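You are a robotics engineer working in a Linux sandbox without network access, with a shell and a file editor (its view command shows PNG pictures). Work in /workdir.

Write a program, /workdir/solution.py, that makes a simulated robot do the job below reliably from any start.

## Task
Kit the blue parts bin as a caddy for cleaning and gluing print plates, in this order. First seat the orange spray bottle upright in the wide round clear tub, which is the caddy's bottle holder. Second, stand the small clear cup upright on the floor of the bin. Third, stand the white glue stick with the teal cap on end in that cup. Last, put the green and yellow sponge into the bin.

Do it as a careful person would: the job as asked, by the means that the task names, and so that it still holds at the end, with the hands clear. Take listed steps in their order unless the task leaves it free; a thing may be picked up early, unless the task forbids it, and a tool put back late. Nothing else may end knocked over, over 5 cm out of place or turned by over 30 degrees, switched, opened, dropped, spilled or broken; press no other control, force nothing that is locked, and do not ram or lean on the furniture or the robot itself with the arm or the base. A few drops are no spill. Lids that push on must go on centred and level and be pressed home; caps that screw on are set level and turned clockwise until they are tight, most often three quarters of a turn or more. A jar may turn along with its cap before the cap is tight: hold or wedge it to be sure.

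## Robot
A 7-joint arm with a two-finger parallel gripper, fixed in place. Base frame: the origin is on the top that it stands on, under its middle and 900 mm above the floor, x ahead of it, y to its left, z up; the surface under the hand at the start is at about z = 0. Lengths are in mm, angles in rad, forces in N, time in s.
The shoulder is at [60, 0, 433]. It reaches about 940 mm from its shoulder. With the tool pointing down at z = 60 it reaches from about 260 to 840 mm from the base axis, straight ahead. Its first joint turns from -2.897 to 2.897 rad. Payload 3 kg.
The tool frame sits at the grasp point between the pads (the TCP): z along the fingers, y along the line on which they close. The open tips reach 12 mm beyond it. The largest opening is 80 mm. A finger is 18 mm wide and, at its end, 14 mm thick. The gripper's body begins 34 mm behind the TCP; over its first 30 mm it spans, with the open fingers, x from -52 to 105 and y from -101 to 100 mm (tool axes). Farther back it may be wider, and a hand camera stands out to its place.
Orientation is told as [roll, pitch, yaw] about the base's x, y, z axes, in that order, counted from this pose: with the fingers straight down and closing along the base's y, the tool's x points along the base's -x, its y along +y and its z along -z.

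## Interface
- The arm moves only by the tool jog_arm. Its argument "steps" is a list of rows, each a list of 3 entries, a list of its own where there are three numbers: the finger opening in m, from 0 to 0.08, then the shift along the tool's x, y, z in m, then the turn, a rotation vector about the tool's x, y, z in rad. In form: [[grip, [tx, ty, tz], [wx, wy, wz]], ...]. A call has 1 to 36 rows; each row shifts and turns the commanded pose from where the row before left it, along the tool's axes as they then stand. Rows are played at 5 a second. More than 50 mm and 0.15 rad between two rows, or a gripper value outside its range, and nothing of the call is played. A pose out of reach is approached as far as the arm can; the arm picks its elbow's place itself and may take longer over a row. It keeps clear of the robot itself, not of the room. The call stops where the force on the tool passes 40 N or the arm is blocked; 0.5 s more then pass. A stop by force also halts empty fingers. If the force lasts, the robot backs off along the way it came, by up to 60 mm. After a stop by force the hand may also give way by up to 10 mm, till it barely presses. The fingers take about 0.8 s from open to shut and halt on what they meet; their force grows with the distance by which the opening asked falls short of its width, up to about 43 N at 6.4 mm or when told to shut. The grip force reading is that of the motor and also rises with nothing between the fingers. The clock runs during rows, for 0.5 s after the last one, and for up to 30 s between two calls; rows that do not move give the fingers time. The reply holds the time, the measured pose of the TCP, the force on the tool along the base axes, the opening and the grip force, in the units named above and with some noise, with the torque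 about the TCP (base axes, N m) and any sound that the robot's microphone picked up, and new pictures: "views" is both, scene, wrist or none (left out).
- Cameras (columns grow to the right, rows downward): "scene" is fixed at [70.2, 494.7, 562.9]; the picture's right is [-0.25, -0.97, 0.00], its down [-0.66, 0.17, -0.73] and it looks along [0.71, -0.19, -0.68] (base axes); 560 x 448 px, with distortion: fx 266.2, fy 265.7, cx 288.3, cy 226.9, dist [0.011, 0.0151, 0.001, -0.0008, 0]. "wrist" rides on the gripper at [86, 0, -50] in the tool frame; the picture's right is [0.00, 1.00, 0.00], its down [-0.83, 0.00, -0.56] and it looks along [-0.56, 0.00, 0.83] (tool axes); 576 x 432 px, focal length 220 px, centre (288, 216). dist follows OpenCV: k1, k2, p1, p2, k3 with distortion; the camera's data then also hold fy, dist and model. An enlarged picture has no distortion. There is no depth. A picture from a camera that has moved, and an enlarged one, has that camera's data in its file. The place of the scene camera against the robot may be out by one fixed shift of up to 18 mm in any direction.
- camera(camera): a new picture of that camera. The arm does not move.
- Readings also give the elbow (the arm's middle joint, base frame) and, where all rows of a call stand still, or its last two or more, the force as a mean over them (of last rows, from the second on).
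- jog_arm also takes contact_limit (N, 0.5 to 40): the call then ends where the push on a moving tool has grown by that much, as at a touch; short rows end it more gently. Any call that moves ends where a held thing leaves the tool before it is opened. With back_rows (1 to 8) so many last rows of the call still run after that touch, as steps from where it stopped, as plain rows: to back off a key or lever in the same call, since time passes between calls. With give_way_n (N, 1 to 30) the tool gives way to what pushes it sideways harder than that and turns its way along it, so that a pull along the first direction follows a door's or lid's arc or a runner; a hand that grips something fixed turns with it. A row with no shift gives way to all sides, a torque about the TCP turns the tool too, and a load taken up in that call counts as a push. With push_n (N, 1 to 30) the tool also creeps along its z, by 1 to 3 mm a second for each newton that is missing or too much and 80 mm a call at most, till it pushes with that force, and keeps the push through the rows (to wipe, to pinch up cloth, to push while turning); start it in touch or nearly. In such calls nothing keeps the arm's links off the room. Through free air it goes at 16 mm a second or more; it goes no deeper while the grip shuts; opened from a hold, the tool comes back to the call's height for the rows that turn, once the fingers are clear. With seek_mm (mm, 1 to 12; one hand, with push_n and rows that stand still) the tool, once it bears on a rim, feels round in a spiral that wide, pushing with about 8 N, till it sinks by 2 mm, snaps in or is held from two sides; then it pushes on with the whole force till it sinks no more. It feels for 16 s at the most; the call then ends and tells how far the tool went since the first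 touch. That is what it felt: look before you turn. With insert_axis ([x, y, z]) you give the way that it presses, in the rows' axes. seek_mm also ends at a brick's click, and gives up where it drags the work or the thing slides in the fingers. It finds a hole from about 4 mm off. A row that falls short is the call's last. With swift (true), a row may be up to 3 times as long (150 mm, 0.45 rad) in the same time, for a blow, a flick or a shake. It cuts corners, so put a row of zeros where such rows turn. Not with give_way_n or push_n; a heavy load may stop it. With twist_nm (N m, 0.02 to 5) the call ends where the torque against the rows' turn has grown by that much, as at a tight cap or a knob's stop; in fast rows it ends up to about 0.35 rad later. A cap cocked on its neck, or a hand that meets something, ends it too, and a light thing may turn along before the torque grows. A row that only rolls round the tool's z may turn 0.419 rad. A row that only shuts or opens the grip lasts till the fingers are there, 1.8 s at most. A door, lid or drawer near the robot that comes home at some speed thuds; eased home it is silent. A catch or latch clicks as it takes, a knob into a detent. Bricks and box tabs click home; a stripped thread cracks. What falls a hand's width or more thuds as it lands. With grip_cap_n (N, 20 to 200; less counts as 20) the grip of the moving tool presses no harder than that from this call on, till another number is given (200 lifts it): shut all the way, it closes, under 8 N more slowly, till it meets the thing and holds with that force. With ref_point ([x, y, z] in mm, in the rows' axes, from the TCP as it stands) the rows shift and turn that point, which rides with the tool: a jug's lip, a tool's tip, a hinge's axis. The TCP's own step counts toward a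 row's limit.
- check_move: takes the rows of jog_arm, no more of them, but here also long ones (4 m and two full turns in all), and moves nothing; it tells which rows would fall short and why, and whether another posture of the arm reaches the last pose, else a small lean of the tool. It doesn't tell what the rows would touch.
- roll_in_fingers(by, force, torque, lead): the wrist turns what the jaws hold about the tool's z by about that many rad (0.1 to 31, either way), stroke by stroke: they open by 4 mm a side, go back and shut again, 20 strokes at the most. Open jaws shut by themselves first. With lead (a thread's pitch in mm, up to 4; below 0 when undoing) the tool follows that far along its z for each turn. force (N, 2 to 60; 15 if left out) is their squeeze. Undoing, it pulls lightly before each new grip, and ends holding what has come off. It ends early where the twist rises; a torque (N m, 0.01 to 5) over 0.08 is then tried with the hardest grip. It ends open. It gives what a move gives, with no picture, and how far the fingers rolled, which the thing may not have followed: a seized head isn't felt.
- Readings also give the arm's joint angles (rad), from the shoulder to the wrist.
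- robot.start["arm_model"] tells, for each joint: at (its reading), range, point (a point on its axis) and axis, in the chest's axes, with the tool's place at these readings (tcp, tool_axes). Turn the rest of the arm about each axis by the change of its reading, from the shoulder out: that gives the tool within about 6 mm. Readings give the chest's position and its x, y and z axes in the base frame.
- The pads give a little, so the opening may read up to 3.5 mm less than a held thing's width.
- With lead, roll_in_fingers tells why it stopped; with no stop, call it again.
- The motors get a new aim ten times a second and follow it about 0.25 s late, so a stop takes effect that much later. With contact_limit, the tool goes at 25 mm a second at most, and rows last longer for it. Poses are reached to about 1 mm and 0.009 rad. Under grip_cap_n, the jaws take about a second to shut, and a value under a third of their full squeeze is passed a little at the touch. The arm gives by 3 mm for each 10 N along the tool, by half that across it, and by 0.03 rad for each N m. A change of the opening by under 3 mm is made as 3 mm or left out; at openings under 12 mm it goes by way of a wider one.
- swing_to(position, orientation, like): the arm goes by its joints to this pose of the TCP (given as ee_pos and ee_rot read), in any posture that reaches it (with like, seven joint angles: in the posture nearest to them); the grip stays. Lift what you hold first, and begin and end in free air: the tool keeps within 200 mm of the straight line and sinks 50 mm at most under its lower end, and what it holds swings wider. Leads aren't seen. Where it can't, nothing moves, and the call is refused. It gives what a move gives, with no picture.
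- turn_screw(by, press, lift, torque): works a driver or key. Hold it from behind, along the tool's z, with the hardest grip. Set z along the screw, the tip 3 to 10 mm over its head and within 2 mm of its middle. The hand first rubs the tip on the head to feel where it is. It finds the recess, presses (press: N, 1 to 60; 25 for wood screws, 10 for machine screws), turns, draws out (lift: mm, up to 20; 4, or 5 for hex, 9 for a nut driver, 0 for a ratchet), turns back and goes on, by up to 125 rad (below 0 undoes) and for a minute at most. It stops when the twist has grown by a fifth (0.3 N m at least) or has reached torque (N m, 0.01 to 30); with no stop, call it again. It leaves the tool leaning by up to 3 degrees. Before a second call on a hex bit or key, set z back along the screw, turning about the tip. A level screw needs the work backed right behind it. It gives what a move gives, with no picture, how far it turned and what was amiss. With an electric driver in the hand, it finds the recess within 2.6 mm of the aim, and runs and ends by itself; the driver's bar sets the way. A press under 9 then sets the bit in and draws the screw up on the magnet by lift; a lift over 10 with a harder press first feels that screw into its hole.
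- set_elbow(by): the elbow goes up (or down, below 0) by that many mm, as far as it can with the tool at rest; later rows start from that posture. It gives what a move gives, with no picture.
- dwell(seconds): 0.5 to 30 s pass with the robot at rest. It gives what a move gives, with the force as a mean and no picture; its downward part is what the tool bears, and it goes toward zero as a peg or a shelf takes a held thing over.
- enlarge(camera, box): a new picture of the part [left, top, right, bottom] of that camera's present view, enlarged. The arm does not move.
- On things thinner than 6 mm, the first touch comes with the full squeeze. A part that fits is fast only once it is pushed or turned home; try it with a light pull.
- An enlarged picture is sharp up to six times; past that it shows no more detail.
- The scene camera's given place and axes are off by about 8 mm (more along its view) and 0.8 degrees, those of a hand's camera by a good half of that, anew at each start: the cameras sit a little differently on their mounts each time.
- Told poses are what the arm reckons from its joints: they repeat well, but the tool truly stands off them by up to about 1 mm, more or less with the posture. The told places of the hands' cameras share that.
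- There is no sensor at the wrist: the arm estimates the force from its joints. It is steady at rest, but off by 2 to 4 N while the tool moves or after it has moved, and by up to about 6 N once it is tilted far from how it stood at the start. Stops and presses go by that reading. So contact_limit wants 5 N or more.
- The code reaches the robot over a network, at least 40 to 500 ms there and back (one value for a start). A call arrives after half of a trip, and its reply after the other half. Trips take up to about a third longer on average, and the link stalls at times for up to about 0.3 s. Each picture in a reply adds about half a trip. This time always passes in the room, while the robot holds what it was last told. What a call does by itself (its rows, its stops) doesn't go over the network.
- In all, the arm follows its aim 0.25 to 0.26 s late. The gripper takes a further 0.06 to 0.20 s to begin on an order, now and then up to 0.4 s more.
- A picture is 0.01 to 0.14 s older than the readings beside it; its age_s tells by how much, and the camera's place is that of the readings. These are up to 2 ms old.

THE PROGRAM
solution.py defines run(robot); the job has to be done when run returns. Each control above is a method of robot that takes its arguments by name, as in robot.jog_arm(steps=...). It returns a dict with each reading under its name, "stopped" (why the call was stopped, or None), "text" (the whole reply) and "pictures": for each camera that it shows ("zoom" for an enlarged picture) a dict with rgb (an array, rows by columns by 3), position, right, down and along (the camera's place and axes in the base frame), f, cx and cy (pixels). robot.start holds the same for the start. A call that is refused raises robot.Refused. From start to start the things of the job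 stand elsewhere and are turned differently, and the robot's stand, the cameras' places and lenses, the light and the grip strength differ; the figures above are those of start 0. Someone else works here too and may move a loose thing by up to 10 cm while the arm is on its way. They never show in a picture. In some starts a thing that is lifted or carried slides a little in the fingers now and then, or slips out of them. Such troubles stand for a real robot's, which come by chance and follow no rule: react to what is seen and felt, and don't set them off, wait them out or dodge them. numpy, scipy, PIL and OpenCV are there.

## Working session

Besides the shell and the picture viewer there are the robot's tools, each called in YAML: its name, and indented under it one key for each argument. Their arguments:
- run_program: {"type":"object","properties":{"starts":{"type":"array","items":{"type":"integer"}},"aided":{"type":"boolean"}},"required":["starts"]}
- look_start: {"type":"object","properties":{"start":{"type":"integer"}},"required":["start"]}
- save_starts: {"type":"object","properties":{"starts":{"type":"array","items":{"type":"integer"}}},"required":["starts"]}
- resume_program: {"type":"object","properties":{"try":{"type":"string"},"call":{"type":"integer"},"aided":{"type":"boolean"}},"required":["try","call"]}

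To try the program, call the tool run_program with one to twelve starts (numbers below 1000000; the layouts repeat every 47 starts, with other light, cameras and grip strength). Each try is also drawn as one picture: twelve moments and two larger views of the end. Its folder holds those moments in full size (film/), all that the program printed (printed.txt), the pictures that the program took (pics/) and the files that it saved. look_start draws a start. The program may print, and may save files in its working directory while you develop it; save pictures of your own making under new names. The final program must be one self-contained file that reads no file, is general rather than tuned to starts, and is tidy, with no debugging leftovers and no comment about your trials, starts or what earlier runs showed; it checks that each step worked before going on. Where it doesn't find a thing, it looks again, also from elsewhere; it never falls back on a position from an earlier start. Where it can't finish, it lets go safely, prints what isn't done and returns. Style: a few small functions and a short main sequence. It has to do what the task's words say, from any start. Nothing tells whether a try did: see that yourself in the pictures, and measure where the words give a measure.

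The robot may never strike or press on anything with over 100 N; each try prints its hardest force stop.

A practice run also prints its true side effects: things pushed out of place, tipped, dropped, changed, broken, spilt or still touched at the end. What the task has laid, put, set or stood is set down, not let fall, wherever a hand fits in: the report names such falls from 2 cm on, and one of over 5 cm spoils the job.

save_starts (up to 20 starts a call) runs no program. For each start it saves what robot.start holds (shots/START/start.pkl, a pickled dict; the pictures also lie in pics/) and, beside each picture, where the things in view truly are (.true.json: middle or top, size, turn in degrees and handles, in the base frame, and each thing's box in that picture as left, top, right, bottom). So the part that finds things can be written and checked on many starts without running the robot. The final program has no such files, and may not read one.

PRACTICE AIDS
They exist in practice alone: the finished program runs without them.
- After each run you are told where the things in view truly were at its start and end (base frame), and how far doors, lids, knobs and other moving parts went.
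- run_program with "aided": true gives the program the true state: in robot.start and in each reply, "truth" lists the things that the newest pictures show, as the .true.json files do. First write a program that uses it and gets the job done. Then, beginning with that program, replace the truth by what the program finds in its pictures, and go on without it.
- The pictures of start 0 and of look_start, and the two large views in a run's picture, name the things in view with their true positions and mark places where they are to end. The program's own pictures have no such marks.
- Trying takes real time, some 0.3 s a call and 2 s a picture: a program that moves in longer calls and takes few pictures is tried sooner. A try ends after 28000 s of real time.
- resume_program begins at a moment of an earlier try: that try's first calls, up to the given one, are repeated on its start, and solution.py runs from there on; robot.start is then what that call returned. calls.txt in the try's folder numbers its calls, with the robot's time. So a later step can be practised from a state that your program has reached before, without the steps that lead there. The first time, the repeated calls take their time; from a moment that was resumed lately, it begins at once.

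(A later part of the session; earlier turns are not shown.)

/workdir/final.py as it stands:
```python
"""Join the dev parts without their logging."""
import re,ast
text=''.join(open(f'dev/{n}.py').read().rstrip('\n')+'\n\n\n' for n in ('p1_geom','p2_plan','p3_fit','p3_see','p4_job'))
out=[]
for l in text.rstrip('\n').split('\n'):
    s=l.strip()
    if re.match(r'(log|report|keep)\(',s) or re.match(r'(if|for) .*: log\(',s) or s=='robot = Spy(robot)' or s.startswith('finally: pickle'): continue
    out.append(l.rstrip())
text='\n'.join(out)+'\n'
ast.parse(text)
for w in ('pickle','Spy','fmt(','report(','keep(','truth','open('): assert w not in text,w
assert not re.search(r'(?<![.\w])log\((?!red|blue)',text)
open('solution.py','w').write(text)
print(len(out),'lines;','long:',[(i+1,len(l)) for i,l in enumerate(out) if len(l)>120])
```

```bash
cd /workdir && python final.py && mkdir -p dev_ctx9 && cp dev/p*.py dev_ctx9/ && cp solution.py dev_ctx9/solution_v5.py && diff dev_ctx8/solution_v4.py solution.py; wc -l solution.py; python -m pyflakes solution.py 2>/dev/null
```

```text
1153 lines; long: []
540,541c540,543
<         if colour == "clear":
<             return np.tanh((within - beyond) / 0.1) * np.exp(-((within - beyond) / 1.3) ** 2)
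---
>         if colour == "clear":       # duller than what is behind it or, before blue, paler even where it mirrors
>             duller = np.tanh((within - beyond) / 0.1) * np.exp(-((within - beyond) / 1.3) ** 2)
>             paler = np.tanh((self.read("red", inside) - self.read("red", outside)) / 0.1)
>             return np.maximum(duller, self.read("blue", outside) * (paler + 1) - 1)
602a605,610
> def merit(thing, place, score):
>     """The score, less a toll for being askew, since the freedom to tilt also helps a false fit."""
>     leans = np.arccos(np.clip([way[2, 2] for way in (place, *thing.rests)], -1, 1))
>     return score - min(0.12, 0.7 * abs(leans[1:] - leans[0]).min())
> 
> 
803c811
<         if score < self.PLAIN:
---
>         if merit(thing, place, score) < self.PLAIN:
808c816
<                 if fit[1] > score + 0.04 + 0.06 * tilting:
---
>                 if merit(thing, *fit) > merit(thing, place, score) + 0.04:
1153 solution.py
```

run_program:
  starts: [1158,1083,1084,1096,1098,1105,1108,1110]

```text
start 1158: the program ran to its end; ended at 587 s after 256 calls; force stops 0; side effects: none; picture: runs/059_start1158/film.png
truly, at the start (base frame, mm): alcohol spray bottle middle [597.0, 698.0, 112.0], turned 178.0 degrees; sample tub middle [778.0, 354.0, 45.0], turned -135.0 degrees; rinsing cup middle [462.0, 434.0, 43.0], turned 27.0 degrees; glue stick middle [282.0, 158.0, 49.0], turned 139.0 degrees; sponge middle [595.0, 393.0, 16.0]; parts bin middle [813.0, 389.0, 63.0], turned -45.0 degrees
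truly, at the end (base frame, mm): alcohol spray bottle middle [812.0, 386.0, 120.0], turned -165.0 degrees; sample tub middle [808.0, 380.0, 45.0], turned -123.0 degrees; rinsing cup middle [708.0, 331.0, 47.0], turned 11.0 degrees; glue stick middle [709.0, 331.0, 57.0], turned 114.0 degrees; sponge middle [760.0, 306.0, 52.0]; parts bin middle [778.0, 363.0, 63.0], turned -44.0 degrees; small spray bottle trigger middle [842.0, 394.0, 188.0], turned to -0.0 degrees (shut 0.0, open 20.0); chick figurine middle [673.0, 430.0, 20.0], turned -105.0 degrees; fox figurine middle [705.0, 468.0, 25.0], turned -145.0 degrees; penguin figurine middle [748.0, 509.0, 27.0], turned -115.0 degrees; printed box lid middle [684.0, 217.0, 11.0], turned -134.0 degrees; scrap tin middle [803.0, 173.0, 30.0], turned -135.0 degrees; print offcut middle [793.0, 191.0, 9.0], turned -135.0 degrees; gnome figurine middle [789.0, 547.0, 37.0], turned -150.0 degrees; print offcut middle [803.0, 173.0, 9.0], turned -129.0 degrees; print offcut middle [812.0, 156.0, 9.0], turned -123.0 degrees
truly, parts that move: kitchen scale tare button slides from 0 (shut) to 2 (open) mm: -0 at the start, -0 to -0 on the way, -0 at the end; green gear turns from 0 (shut) to 360 (open) degrees: -0 at the start, -0 to -0 on the way, -0 at the end; green gear turns from 0 (shut) to 360 (open) degrees: -0 at the start, -0 to -0 on the way, -0 at the end; green sun gear turns from 0 (shut) to 360 (open) degrees: 0 at the start, 0 to 0 on the way, 0 at the end; green gear turns from 0 (shut) to 360 (open) degrees: -0 at the start, -0 to -0 on the way, -0 at the end; green gear turns from 0 (shut) to 360 (open) degrees: -0 at the start, -0 to -0 on the way, -0 at the end; green gear turns from 0 (shut) to 360 (open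) degrees: -0 at the start, -0 to -0 on the way, -0 at the end; small spray bottle trigger turns from 0 (shut) to 20 (open) degrees: -0 at the start, -0 to -0 on the way, -0 at the end

start 1083: the program ran to its end; ended at 584 s after 254 calls; force stops 0; side effects: none; picture: runs/059_start1083/film.png
truly, at the start (base frame, mm): alcohol spray bottle middle [403.0, 471.0, 112.0], turned -150.0 degrees; sample tub middle [778.0, 354.0, 45.0], turned -135.0 degrees; rinsing cup middle [596.0, 572.0, 43.0], turned 45.0 degrees; sample bin top [813.0, 389.0, 4.0], turned -45.0 degrees; glue stick middle [351.0, 179.0, 49.0], turned 0.0 degrees; sponge middle [586.0, 390.0, 16.0]; parts bin middle [813.0, 389.0, 63.0], turned -45.0 degrees; kitchen scale middle [470.0, 81.0, 9.0], turned -135.0 degrees; kitchen scale tare button middle [371.0, 103.0, 19.0], slid to -0.0 (shut 0.0, open 2.0); squirrel figurine middle [611.0, 119.0, 28.0], turned 175.0 degrees; plastic scraper middle [521.0, 203.0, 6.0], turned -135.0 degrees; cracked print middle [370.0, 2.0, 14.0], turned -155.0 degrees; filament spool middle [556.0, -287.0, 563.0], turned -135.0 degrees; cracked print middle [314.0, 58.0, 17.0], turned -120.0 degrees; toy sailboat middle [425.0, -51.0, 24.0], turned -125.0 degrees; sanding block middle [566.0, 255.0, 15.0], turned -47.0 degrees
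truly, at the end (base frame, mm): alcohol spray bottle middle [809.0, 384.0, 120.0], turned -163.0 degrees; sample tub middle [804.0, 378.0, 45.0], turned -123.0 degrees; rinsing cup middle [704.0, 328.0, 47.0], turned 69.0 degrees; glue stick middle [704.0, 325.0, 57.0], turned -106.0 degrees; sponge middle [756.0, 297.0, 52.0]; parts bin middle [777.0, 363.0, 63.0], turned -43.0 degrees; small spray bottle trigger middle [839.0, 393.0, 188.0], turned to -0.0 degrees (shut 0.0, open 20.0); fox figurine middle [705.0, 468.0, 25.0], turned -145.0 degrees; chick figurine middle [673.0, 430.0, 20.0], turned -105.0 degrees; penguin figurine middle [748.0, 509.0, 27.0], turned -115.0 degrees; gnome figurine middle [790.0, 547.0, 37.0], turned -150.0 degrees; printed box lid middle [684.0, 217.0, 11.0], turned -133.0 degrees; owl figurine middle [825.0, 588.0, 30.0], turned -125.0 degrees; scrap tin middle [803.0, 173.0, 30.0], turned -135.0 degrees; sanding block middle [566.0, 255.0, 15.0], turned -47.0 degrees; squirrel figurine middle [611.0, 119.0, 28.0], turned 175.0 degrees
truly, parts that move: kitchen scale tare button slides from 0 (shut) to 2 (open) mm: -0 at the start, -0 to -0 on the way, -0 at the end; small spray bottle trigger turns from 0 (shut) to 20 (open) degrees: -0 at the start, -0 to -0 on the way, -0 at the end; green sun gear turns from 0 (shut) to 360 (open) degrees: 0 at the start, 0 to 0 on the way, 0 at the end; green gear turns from 0 (shut) to 360 (open) degrees: -0 at the start, -0 to -0 on the way, -0 at the end; green gear turns from 0 (shut) to 360 (open) degrees: -0 at the start, -0 to -0 on the way, -0 at the end; green gear turns from 0 (shut) to 360 (open) degrees: -0 at the start, -0 to -0 on the way, -0 at the end

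start 1084: the program ran to its end; ended at 539 s after 255 calls; force stops 0; side effects: none; picture: runs/059_start1084/film.png
truly, at the start (base frame, mm): alcohol spray bottle middle [347.0, -392.0, 112.0], turned 131.0 degrees; sample tub middle [283.0, -707.0, 45.0], turned 135.0 degrees; rinsing cup middle [580.0, -523.0, 43.0], turned -37.0 degrees; sample bin top [318.0, -742.0, 4.0], turned -135.0 degrees; glue stick middle [108.0, -275.0, 49.0], turned -141.0 degrees; sponge middle [303.0, -515.0, 16.0]; parts bin middle [318.0, -742.0, 63.0], turned -135.0 degrees; small spray bottle trigger middle [367.0, -415.0, 180.0], turned to -0.0 degrees (shut 0.0, open 20.0); sanding block middle [184.0, -495.0, 15.0], turned -137.0 degrees
truly, at the end (base frame, mm): alcohol spray bottle middle [244.0, -677.0, 120.0], turned 30.0 degrees; sample tub middle [254.0, -676.0, 45.0], turned 137.0 degrees; rinsing cup middle [359.0, -733.0, 47.0], turned -60.0 degrees; sample bin top [291.0, -706.0, 4.0], turned -135.0 degrees; glue stick middle [358.0, -734.0, 57.0], turned 106.0 degrees; sponge middle [302.0, -758.0, 52.0]; parts bin middle [291.0, -706.0, 63.0], turned -135.0 degrees; small spray bottle trigger middle [218.0, -692.0, 188.0], turned to -0.0 degrees (shut 0.0, open 20.0); fox figurine middle [397.0, -634.0, 25.0], turned 125.0 degrees; chick figurine middle [359.0, -602.0, 20.0], turned 165.0 degrees; penguin figurine middle [438.0, -677.0, 27.0], turned 155.0 degrees; gnome figurine middle [476.0, -719.0, 37.0], turned 120.0 degrees; owl figurine middle [517.0, -755.0, 30.0], turned 145.0 degrees; printed box lid middle [145.0, -612.0, 11.0], turned 136.0 degrees; scrap tin middle [103.0, -732.0, 30.0], turned 135.0 degrees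; sanding block middle [184.0, -495.0, 15.0], turned -137.0 degrees
truly, parts that move: small spray bottle trigger turns from 0 (shut) to 20 (open) degrees: -0 at the start, -0 to -0 on the way, -0 at the end; kitchen scale tare button slides from 0 (shut) to 2 (open) mm: -0 at the start, -0 to -0 on the way, -0 at the end; green gear turns from 0 (shut) to 360 (open) degrees: -0 at the start, -0 to -0 on the way, -0 at the end; green gear turns from 0 (shut) to 360 (open) degrees: -0 at the start, -0 to -0 on the way, -0 at the end; green sun gear turns from 0 (shut) to 360 (open) degrees: 0 at the start, 0 to 0 on the way, 0 at the end; green planet carrier turns from 0 (shut) to 360 (open) degrees: 0 at the start, 0 to 0 on the way, 0 at the end; green gear turns from 0 (shut) to 360 (open) degrees: -0 at the start, -0 to -0 on the way, -0 at the end

start 1096: the program ran to its end; ended at 723 s after 309 calls; force stops 0; side effects: none; picture: runs/059_start1096/film.png
truly, at the start (base frame, mm): alcohol spray bottle middle [448.0, -440.0, 112.0], turned 26.0 degrees; sample tub middle [283.0, -707.0, 45.0], turned 135.0 degrees; rinsing cup middle [588.0, -672.0, 43.0], turned -138.0 degrees; sample bin top [318.0, -742.0, 4.0], turned -135.0 degrees; glue stick middle [237.0, -190.0, 49.0], turned 79.0 degrees; sponge middle [276.0, -559.0, 16.0]; parts bin middle [318.0, -742.0, 63.0], turned -135.0 degrees; small spray bottle trigger middle [421.0, -454.0, 180.0], turned to -0.0 degrees (shut 0.0, open 20.0); sanding block middle [184.0, -495.0, 15.0], turned -137.0 degrees; plastic scraper middle [132.0, -450.0, 6.0], turned 135.0 degrees; chick figurine middle [359.0, -602.0, 20.0], turned 165.0 degrees; printed box lid middle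 [156.0, -622.0, 11.0], turned 135.0 degrees; fox figurine middle [397.0, -634.0, 25.0], turned 125.0 degrees
truly, at the end (base frame, mm): alcohol spray bottle middle [247.0, -669.0, 120.0], turned 16.0 degrees; sample tub middle [256.0, -672.0, 45.0], turned 136.0 degrees; rinsing cup middle [362.0, -731.0, 47.0], turned 52.0 degrees; sample bin top [293.0, -705.0, 4.0], turned -134.0 degrees; glue stick middle [359.0, -730.0, 57.0], turned -82.0 degrees; sponge middle [302.0, -757.0, 52.0]; parts bin middle [293.0, -705.0, 63.0], turned -134.0 degrees; small spray bottle trigger middle [218.0, -678.0, 188.0], turned to -0.0 degrees (shut 0.0, open 20.0); fox figurine middle [397.0, -634.0, 25.0], turned 125.0 degrees; chick figurine middle [359.0, -602.0, 20.0], turned 165.0 degrees; penguin figurine middle [438.0, -677.0, 27.0], turned 155.0 degrees; gnome figurine middle [476.0, -719.0, 37.0], turned 120.0 degrees; printed box lid middle [146.0, -613.0, 11.0], turned 136.0 degrees; owl figurine middle [517.0, -755.0, 30.0], turned 145.0 degrees; scrap tin middle [103.0, -732.0, 30.0], turned 135.0 degrees; sanding block middle [184.0, -495.0, 15.0], turned -137.0 degrees
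truly, parts that move: small spray bottle trigger turns from 0 (shut) to 20 (open) degrees: -0 at the start, -0 to -0 on the way, -0 at the end; kitchen scale tare button slides from 0 (shut) to 2 (open) mm: -0 at the start, -0 to -0 on the way, -0 at the end; dryer heat dial turns from -45 (shut) to 45 (open) degrees: -45 at the start, -45 to -45 on the way, -45 at the end

start 1098: the program ran to its end; ended at 596 s after 275 calls; force stops 0; side effects: none; picture: runs/059_start1098/film.png
truly, at the start (base frame, mm): alcohol spray bottle middle [641.0, 100.0, 112.0], turned 27.0 degrees; sample tub middle [750.0, -250.0, 45.0], turned 180.0 degrees; rinsing cup middle [916.0, 82.0, 43.0], turned -34.0 degrees; sample bin top [800.0, -250.0, 4.0], turned -90.0 degrees; glue stick middle [385.0, 62.0, 49.0], turned -9.0 degrees; sponge middle [446.0, -29.0, 16.0]; parts bin middle [800.0, -250.0, 63.0], turned -90.0 degrees; small spray bottle trigger middle [614.0, 86.0, 180.0], turned to -0.0 degrees (shut 0.0, open 20.0); sanding block middle [530.0, -170.0, 15.0], turned -92.0 degrees; plastic scraper middle [462.0, -175.0, 6.0], turned 180.0 degrees; kitchen scale middle [340.0, -225.0, 9.0], turned 180.0 degrees; cracked print middle [213.0, -131.0, 17.0], turned -165.0 degrees; squirrel figurine middle [466.0, -299.0, 28.0], turned 130.0 degrees
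truly, at the end (base frame, mm): alcohol spray bottle middle [701.0, -248.0, 120.0], turned 61.0 degrees; sample tub middle [709.0, -246.0, 45.0], turned -177.0 degrees; rinsing cup middle [825.0, -211.0, 47.0], turned -22.0 degrees; sample bin top [757.0, -241.0, 4.0], turned -89.0 degrees; glue stick middle [825.0, -209.0, 57.0], turned 130.0 degrees; sponge middle [802.0, -268.0, 52.0]; parts bin middle [757.0, -241.0, 63.0], turned -89.0 degrees; small spray bottle trigger middle [686.0, -275.0, 188.0], turned to -0.0 degrees (shut 0.0, open 20.0); fox figurine middle [779.0, -118.0, 25.0], turned 170.0 degrees; chick figurine middle [730.0, -122.0, 20.0], turned -150.0 degrees; penguin figurine middle [839.0, -119.0, 27.0], turned -160.0 degrees; gnome figurine middle [895.0, -122.0, 37.0], turned 165.0 degrees; printed box lid middle [588.0, -280.0, 11.0], turned -179.0 degrees; owl figurine middle [949.0, -118.0, 30.0], turned -170.0 degrees; scrap tin middle [640.0, -395.0, 30.0], turned 180.0 degrees; sanding block middle [530.0, -170.0, 15.0], turned -92.0 degrees
truly, parts that move: small spray bottle trigger turns from 0 (shut) to 20 (open) degrees: -0 at the start, -0 to -0 on the way, -0 at the end; kitchen scale tare button slides from 0 (shut) to 2 (open) mm: -0 at the start, -0 to -0 on the way, -0 at the end; green gear turns from 0 (shut) to 360 (open) degrees: -0 at the start, -0 to -0 on the way, -0 at the end; green gear turns from 0 (shut) to 360 (open) degrees: -0 at the start, -0 to -0 on the way, -0 at the end; green gear turns from 0 (shut) to 360 (open) degrees: -0 at the start, -0 to -0 on the way, -0 at the end

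start 1105: the program ran to its end; ended at 613 s after 286 calls; force stops 0; side effects: none; picture: runs/059_start1105/film.png
truly, at the start (base frame, mm): alcohol spray bottle middle [461.0, -383.0, 112.0], turned 79.0 degrees; sample tub middle [283.0, -707.0, 45.0], turned 135.0 degrees; rinsing cup middle [686.0, -597.0, 43.0], turned -19.0 degrees; sample bin top [318.0, -742.0, 4.0], turned -135.0 degrees; glue stick middle [208.0, -211.0, 49.0], turned 143.0 degrees; sponge middle [310.0, -523.0, 16.0]; parts bin middle [318.0, -742.0, 63.0], turned -135.0 degrees; small spray bottle trigger middle [455.0, -413.0, 180.0], turned to -0.0 degrees (shut 0.0, open 20.0); sanding block middle [184.0, -495.0, 15.0], turned -137.0 degrees
truly, at the end (base frame, mm): alcohol spray bottle middle [242.0, -677.0, 120.0], turned 31.0 degrees; sample tub middle [254.0, -676.0, 45.0], turned 138.0 degrees; rinsing cup middle [359.0, -732.0, 47.0], turned 179.0 degrees; sample bin top [292.0, -706.0, 4.0], turned -134.0 degrees; glue stick middle [356.0, -731.0, 57.0], turned -24.0 degrees; sponge middle [305.0, -753.0, 52.0]; parts bin middle [292.0, -706.0, 63.0], turned -134.0 degrees; small spray bottle trigger middle [216.0, -693.0, 188.0], turned to -0.0 degrees (shut 0.0, open 20.0); fox figurine middle [397.0, -634.0, 25.0], turned 125.0 degrees; chick figurine middle [359.0, -602.0, 20.0], turned 165.0 degrees; penguin figurine middle [438.0, -677.0, 27.0], turned 155.0 degrees; gnome figurine middle [476.0, -719.0, 37.0], turned 120.0 degrees; printed box lid middle [146.0, -612.0, 11.0], turned 136.0 degrees; owl figurine middle [517.0, -755.0, 30.0], turned 145.0 degrees; scrap tin middle [103.0, -732.0, 30.0], turned 135.0 degrees;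 sanding block middle [184.0, -495.0, 15.0], turned -137.0 degrees
truly, parts that move: small spray bottle trigger turns from 0 (shut) to 20 (open) degrees: -0 at the start, -0 to -0 on the way, -0 at the end; kitchen scale tare button slides from 0 (shut) to 2 (open) mm: -0 at the start, -0 to -0 on the way, -0 at the end; large printer power switch slides from 0 (shut) to 9 (open) mm: 0 at the start, 0 to 0 on the way, 0 at the end

start 1108: the program ran to its end; ended at 609 s after 281 calls; force stops 0; side effects: none; picture: runs/059_start1108/film.png
truly, at the start (base frame, mm): alcohol spray bottle middle [313.0, 329.0, 112.0], turned 62.0 degrees; sample tub middle [778.0, 354.0, 45.0], turned -135.0 degrees; rinsing cup middle [515.0, 388.0, 43.0], turned 51.0 degrees; sample bin top [813.0, 389.0, 4.0], turned -45.0 degrees; glue stick middle [321.0, 229.0, 49.0], turned 122.0 degrees; sponge middle [629.0, 346.0, 16.0]; parts bin middle [813.0, 389.0, 63.0], turned -45.0 degrees; small spray bottle trigger middle [298.0, 302.0, 180.0], turned to -0.0 degrees (shut 0.0, open 20.0); sanding block middle [566.0, 255.0, 15.0], turned -47.0 degrees; plastic scraper middle [521.0, 203.0, 6.0], turned -135.0 degrees
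truly, at the end (base frame, mm): alcohol spray bottle middle [809.0, 384.0, 120.0], turned -165.0 degrees; sample tub middle [805.0, 378.0, 45.0], turned -124.0 degrees; rinsing cup middle [706.0, 330.0, 47.0], turned 79.0 degrees; sample bin top [777.0, 362.0, 4.0], turned -44.0 degrees; glue stick middle [704.0, 331.0, 57.0], turned 75.0 degrees; sponge middle [758.0, 291.0, 52.0]; parts bin middle [777.0, 362.0, 63.0], turned -44.0 degrees; small spray bottle trigger middle [839.0, 392.0, 188.0], turned to -0.0 degrees (shut 0.0, open 20.0); fox figurine middle [705.0, 468.0, 25.0], turned -145.0 degrees; chick figurine middle [673.0, 430.0, 20.0], turned -105.0 degrees; penguin figurine middle [748.0, 509.0, 27.0], turned -115.0 degrees; gnome figurine middle [790.0, 547.0, 37.0], turned -150.0 degrees; printed box lid middle [683.0, 216.0, 11.0], turned -134.0 degrees; owl figurine middle [825.0, 588.0, 30.0], turned -125.0 degrees; scrap tin middle [803.0, 173.0, 30.0], turned -135.0 degrees; sanding block middle [566.0, 255.0, 15.0], turned -47.0 degrees
truly, parts that move: small spray bottle trigger turns from 0 (shut) to 20 (open) degrees: -0 at the start, -0 to -0 on the way, -0 at the end; kitchen scale tare button slides from 0 (shut) to 2 (open) mm: -0 at the start, -0 to -0 on the way, -0 at the end; green gear turns from 0 (shut) to 360 (open) degrees: -0 at the start, -0 to -0 on the way, -0 at the end; green gear turns from 0 (shut) to 360 (open) degrees: -0 at the start, -0 to -0 on the way, -0 at the end; green sun gear turns from 0 (shut) to 360 (open) degrees: 0 at the start, 0 to 0 on the way, 0 at the end; green gear turns from 0 (shut) to 360 (open) degrees: -0 at the start, -0 to -0 on the way, -0 at the end; green gear turns from 0 (shut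) to 360 (open) degrees: -0 at the start, -0 to -0 on the way, -0 at the end; green planet carrier turns from 0 (shut) to 360 (open) degrees: 0 at the start, 0 to 0 on the way, 0 at the end

start 1110: the program ran to its end; ended at 962 s after 424 calls; force stops 0; side effects: none; picture: runs/059_start1110/film.png
truly, at the start (base frame, mm): alcohol spray bottle middle [479.0, 422.0, 112.0], turned 141.0 degrees; sample tub middle [778.0, 354.0, 45.0], turned -135.0 degrees; rinsing cup middle [501.0, 537.0, 43.0], turned -35.0 degrees; glue stick middle [260.0, 236.0, 49.0], turned -97.0 degrees; sponge middle [600.0, 353.0, 16.0]; parts bin middle [813.0, 389.0, 63.0], turned -45.0 degrees; small spray bottle trigger middle [503.0, 403.0, 180.0], turned to -0.0 degrees (shut 0.0, open 20.0); kitchen scale tare button middle [371.0, 103.0, 19.0], slid to -0.0 (shut 0.0, open 2.0); sanding block middle [566.0, 255.0, 15.0], turned -47.0 degrees
truly, at the end (base frame, mm): alcohol spray bottle middle [807.0, 380.0, 120.0], turned -169.0 degrees; sample tub middle [804.0, 373.0, 45.0], turned -123.0 degrees; rinsing cup middle [710.0, 326.0, 47.0], turned -56.0 degrees; glue stick middle [716.0, 326.0, 57.0], turned -32.0 degrees; sponge middle [765.0, 289.0, 52.0]; parts bin middle [781.0, 361.0, 63.0], turned -43.0 degrees; small spray bottle trigger middle [837.0, 386.0, 188.0], turned to -0.0 degrees (shut 0.0, open 20.0); fox figurine middle [705.0, 468.0, 25.0], turned -145.0 degrees; chick figurine middle [673.0, 430.0, 20.0], turned -105.0 degrees; penguin figurine middle [748.0, 509.0, 27.0], turned -115.0 degrees; gnome figurine middle [789.0, 547.0, 37.0], turned -150.0 degrees; printed box lid middle [684.0, 217.0, 11.0], turned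 -134.0 degrees; owl figurine middle [825.0, 588.0, 30.0], turned -125.0 degrees; scrap tin middle [803.0, 173.0, 30.0], turned -135.0 degrees; sanding block middle [566.0, 255.0, 15.0], turned -47.0 degrees; squirrel figurine middle [611.0, 119.0, 28.0], turned 175.0 degrees
truly, parts that move: small spray bottle trigger turns from 0 (shut) to 20 (open) degrees: -0 at the start, -0 to -0 on the way, -0 at the end; kitchen scale tare button slides from 0 (shut) to 2 (open) mm: -0 at the start, -0 to -0 on the way, -0 at the end; green gear turns from 0 (shut) to 360 (open) degrees: -0 at the start, -0 to -0 on the way, -0 at the end; green gear turns from 0 (shut) to 360 (open) degrees: -0 at the start, -0 to -0 on the way, -0 at the end; green sun gear turns from 0 (shut) to 360 (open) degrees: 0 at the start, 0 to 0 on the way, 0 at the end; green gear turns from 0 (shut) to 360 (open) degrees: -0 at the start, -0 to -0 on the way, -0 at the end; green gear turns from 0 (shut) to 360 (open) degrees: -0 at the start, -0 to -0 on the way, -0 at the end
```

```bash
cd /workdir && for r in runs/059_*; do echo $r $(wc -c < $r/printed.txt) $(cat $r/printed.txt | head -3); done; cat /tmp/mz.py; ls runs/059_start1110/pics/*.png | wc -l; awk '{print $1,$2,$3,$4,$5,$6}' runs/059_start1110/calls.txt | sed -n '1,6p'
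```

```text
runs/059_start1083 0
runs/059_start1084 0
runs/059_start1096 0
runs/059_start1098 0
runs/059_start1105 0
runs/059_start1108 0
runs/059_start1110 0
runs/059_start1158 0
import cv2,numpy as np,sys,glob,json
run,lo,hi=sys.argv[1],int(sys.argv[2]),int(sys.argv[3])
W,H,N=(int(a) for a in (sys.argv[4:7] or (320,250,4)))
t=[]
for f in sorted(glob.glob(f'/workdir/runs/{run}/pics/*.png')):
    n=f.split('/')[-1][:-4]
    if not lo<=int(n[:3])<=hi: continue
    j=json.load(open(f[:-4]+'.json'))
    im=cv2.imread(f); s=min((W-2)/im.shape[1],(H-2)/im.shape[0]); im=cv2.resize(im,None,fx=s,fy=s,interpolation=cv2.INTER_AREA)
    o=np.zeros((H,W,3),np.uint8); o[:im.shape[0],:im.shape[1]]=im
    cv2.putText(o,n+' z%d'%j['position'][2],(4,16),0,0.5,(255,255,255),1); t.append(o)
while len(t)%N: t.append(np.zeros((H,W,3),np.uint8))
cv2.imwrite('/tmp/mz.png',np.vstack([np.hstack(t[i:i+N]) for i in range(0,len(t),N)]))
print(len(t))
96
1 4.3 s jog_arm  
2 5.2 s jog_arm  
3 5.4 s camera  
4 12.7 s jog_arm  
5 13.8 s set_elbow  
6 14.7 s jog_arm  
```

View /workdir/runs/059_start1110/film.png

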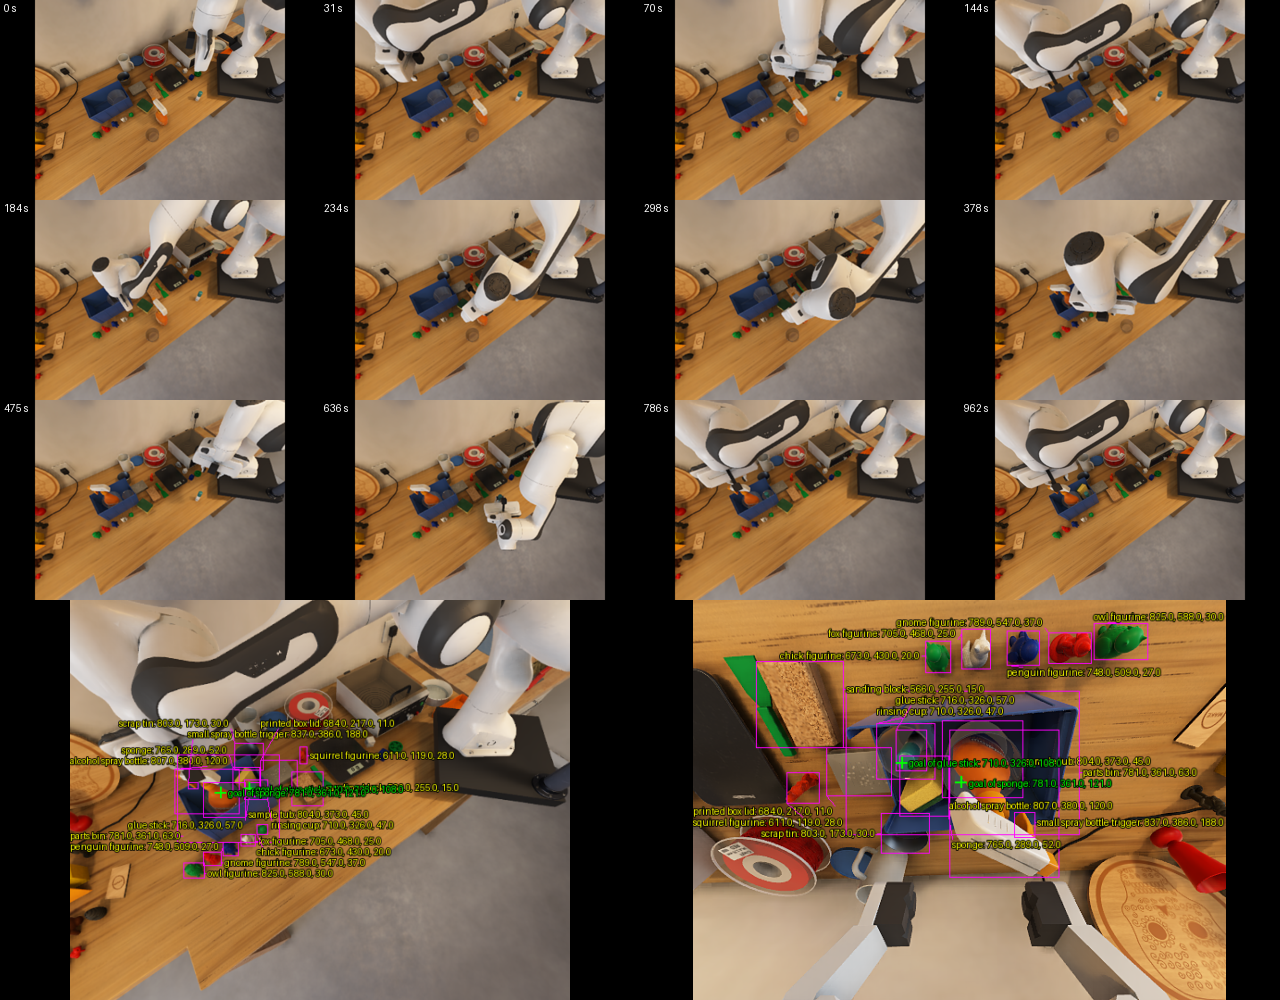

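```bash
cd /workdir && ls runs/059_start1110/pics/*.png | sed 's/.*\///' | tr '\n' ' '; python /tmp/mz.py 059_start1110 48 95 240 180 6
```

```text
000_scene.png 000_wrist.png 004_wrist.png 009_wrist.png 014_wrist.png 019_wrist.png 026_wrist.png 031_wrist.png 036_wrist.png 040_wrist.png 044_wrist.png 048_wrist.png 053_wrist.png 060_wrist.png 065_zoom.png 070_zoom.png 075_zoom.png 080_zoom.png 082_zoom.png 096_zoom.png 099_zoom.png 107_zoom.png 111_zoom.png 113_zoom.png 119_wrist.png 121_wrist.png 130_zoom.png 135_zoom.png 139_zoom.png 144_zoom.png 146_zoom.png 151_wrist.png 154_wrist.png 167_zoom.png 171_zoom.png 175_zoom.png 180_zoom.png 182_zoom.png 186_zoom.png 191_zoom.png 195_zoom.png 202_zoom.png 204_zoom.png 209_wrist.png 211_wrist.png 224_zoom.png 228_zoom.png 234_zoom.png 241_zoom.png 243_zoom.png 248_wrist.png 250_wrist.png 258_zoom.png 262_zoom.png 266_zoom.png 272_zoom.png 274_zoom.png 279_wrist.png 288_zoom.png 291_zoom.png 295_zoom.png 303_zoom.png 305_zoom.png 310_wrist.png 312_wrist.png 327_zoom.png 331_zoom.png 335_zoom.png 339_zoom.png 341_zoom.png 346_wrist.png 348_wrist.png 359_zoom.png 363_zoom.png 366_zoom.png 371_zoom.png 373_zoom.png 378_wrist.png 380_wrist.png 391_zoom.png 396_zoom.png 400_zoom.png 406_zoom.png 408_zoom.png 413_wrist.png 415_wrist.png 428_zoom.png 431_zoom.png 434_zoom.png 437_zoom.png 439_zoom.png 444_wrist.png 446_wrist.png 460_zoom.png 465_zoom.png 469_zoom.png 12
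```

View /tmp/mz.png

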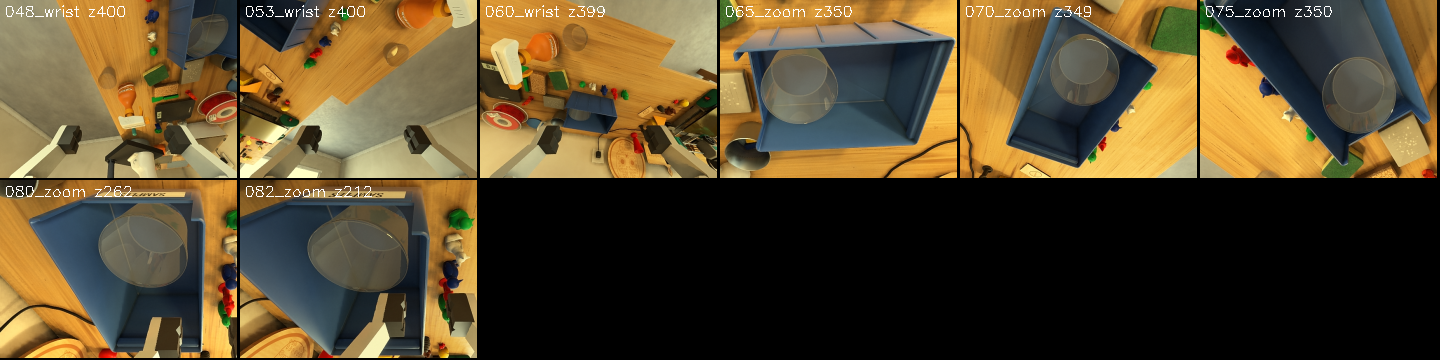

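```bash
cd /workdir && python /tmp/mz.py 059_start1110 240 470 240 180 7
```

```text
49
```

View /tmp/mz.png

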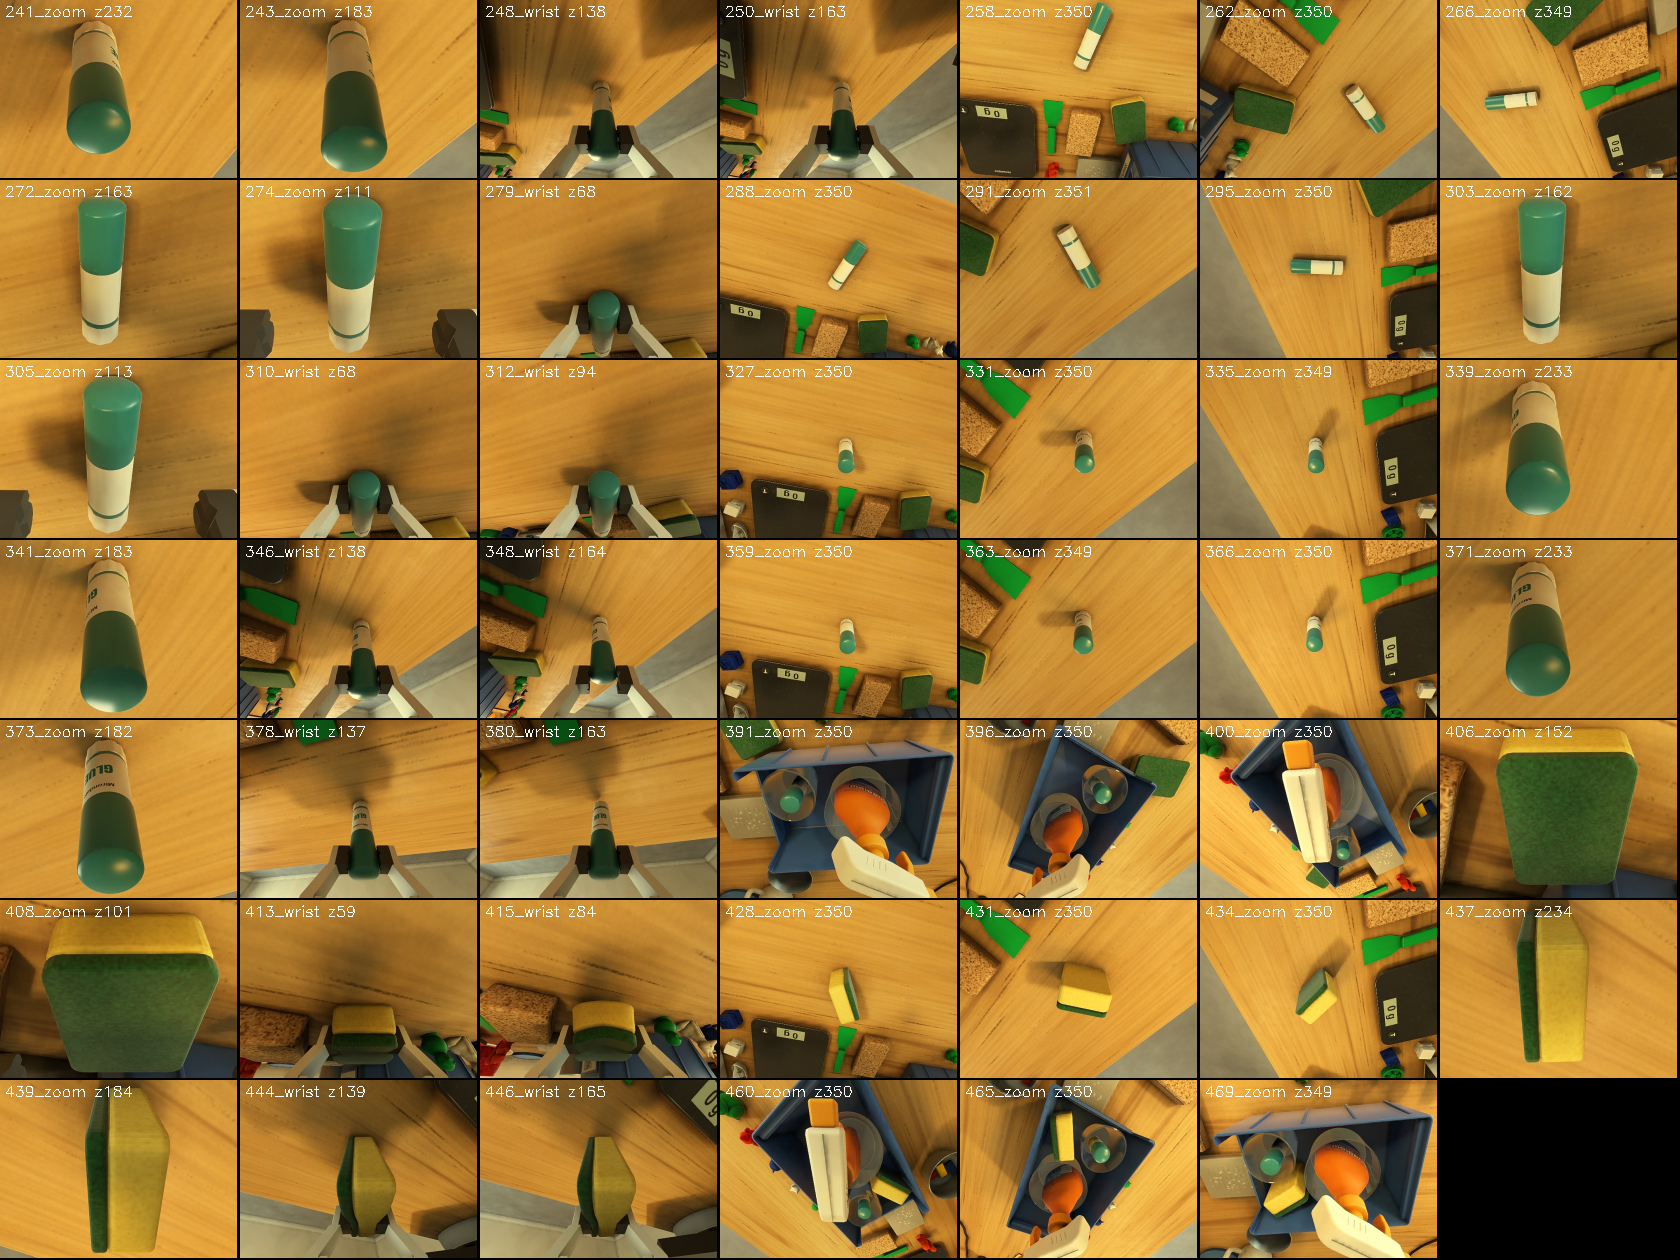

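```bash
cd /workdir && ls runs/059_start1110; sed -n '222,236p;246,256p' runs/059_start1110/calls.txt; awk '{$1="";$2="";$3="";print}' runs/059_*/calls.txt | sort | uniq -c | sort -rn | head -20
```

```text
calls.txt
film
film.png
pics
printed.txt
solution.py
222 505.6 s jog_arm
223 506.5 s jog_arm
224 506.7 s enlarge
225 514.0 s jog_arm
226 515.0 s set_elbow
227 515.9 s jog_arm
228 516.0 s enlarge
229 523.3 s jog_arm
230 524.3 s set_elbow
231 525.2 s jog_arm
232 525.4 s enlarge
233 537.5 s jog_arm
234 544.5 s jog_arm
235 546.0 s jog_arm
236 548.0 s jog_arm
246 559.9 s jog_arm
247 561.0 s jog_arm
248 562.9 s jog_arm
249 567.2 s jog_arm
250 568.2 s set_elbow
251 569.1 s jog_arm
252 569.3 s enlarge
253 576.6 s jog_arm
254 577.5 s jog_arm
255 577.7 s enlarge
256 585.0 s jog_arm
   1513    jog_arm
    321    set_elbow
    317    enlarge
    189    camera
```

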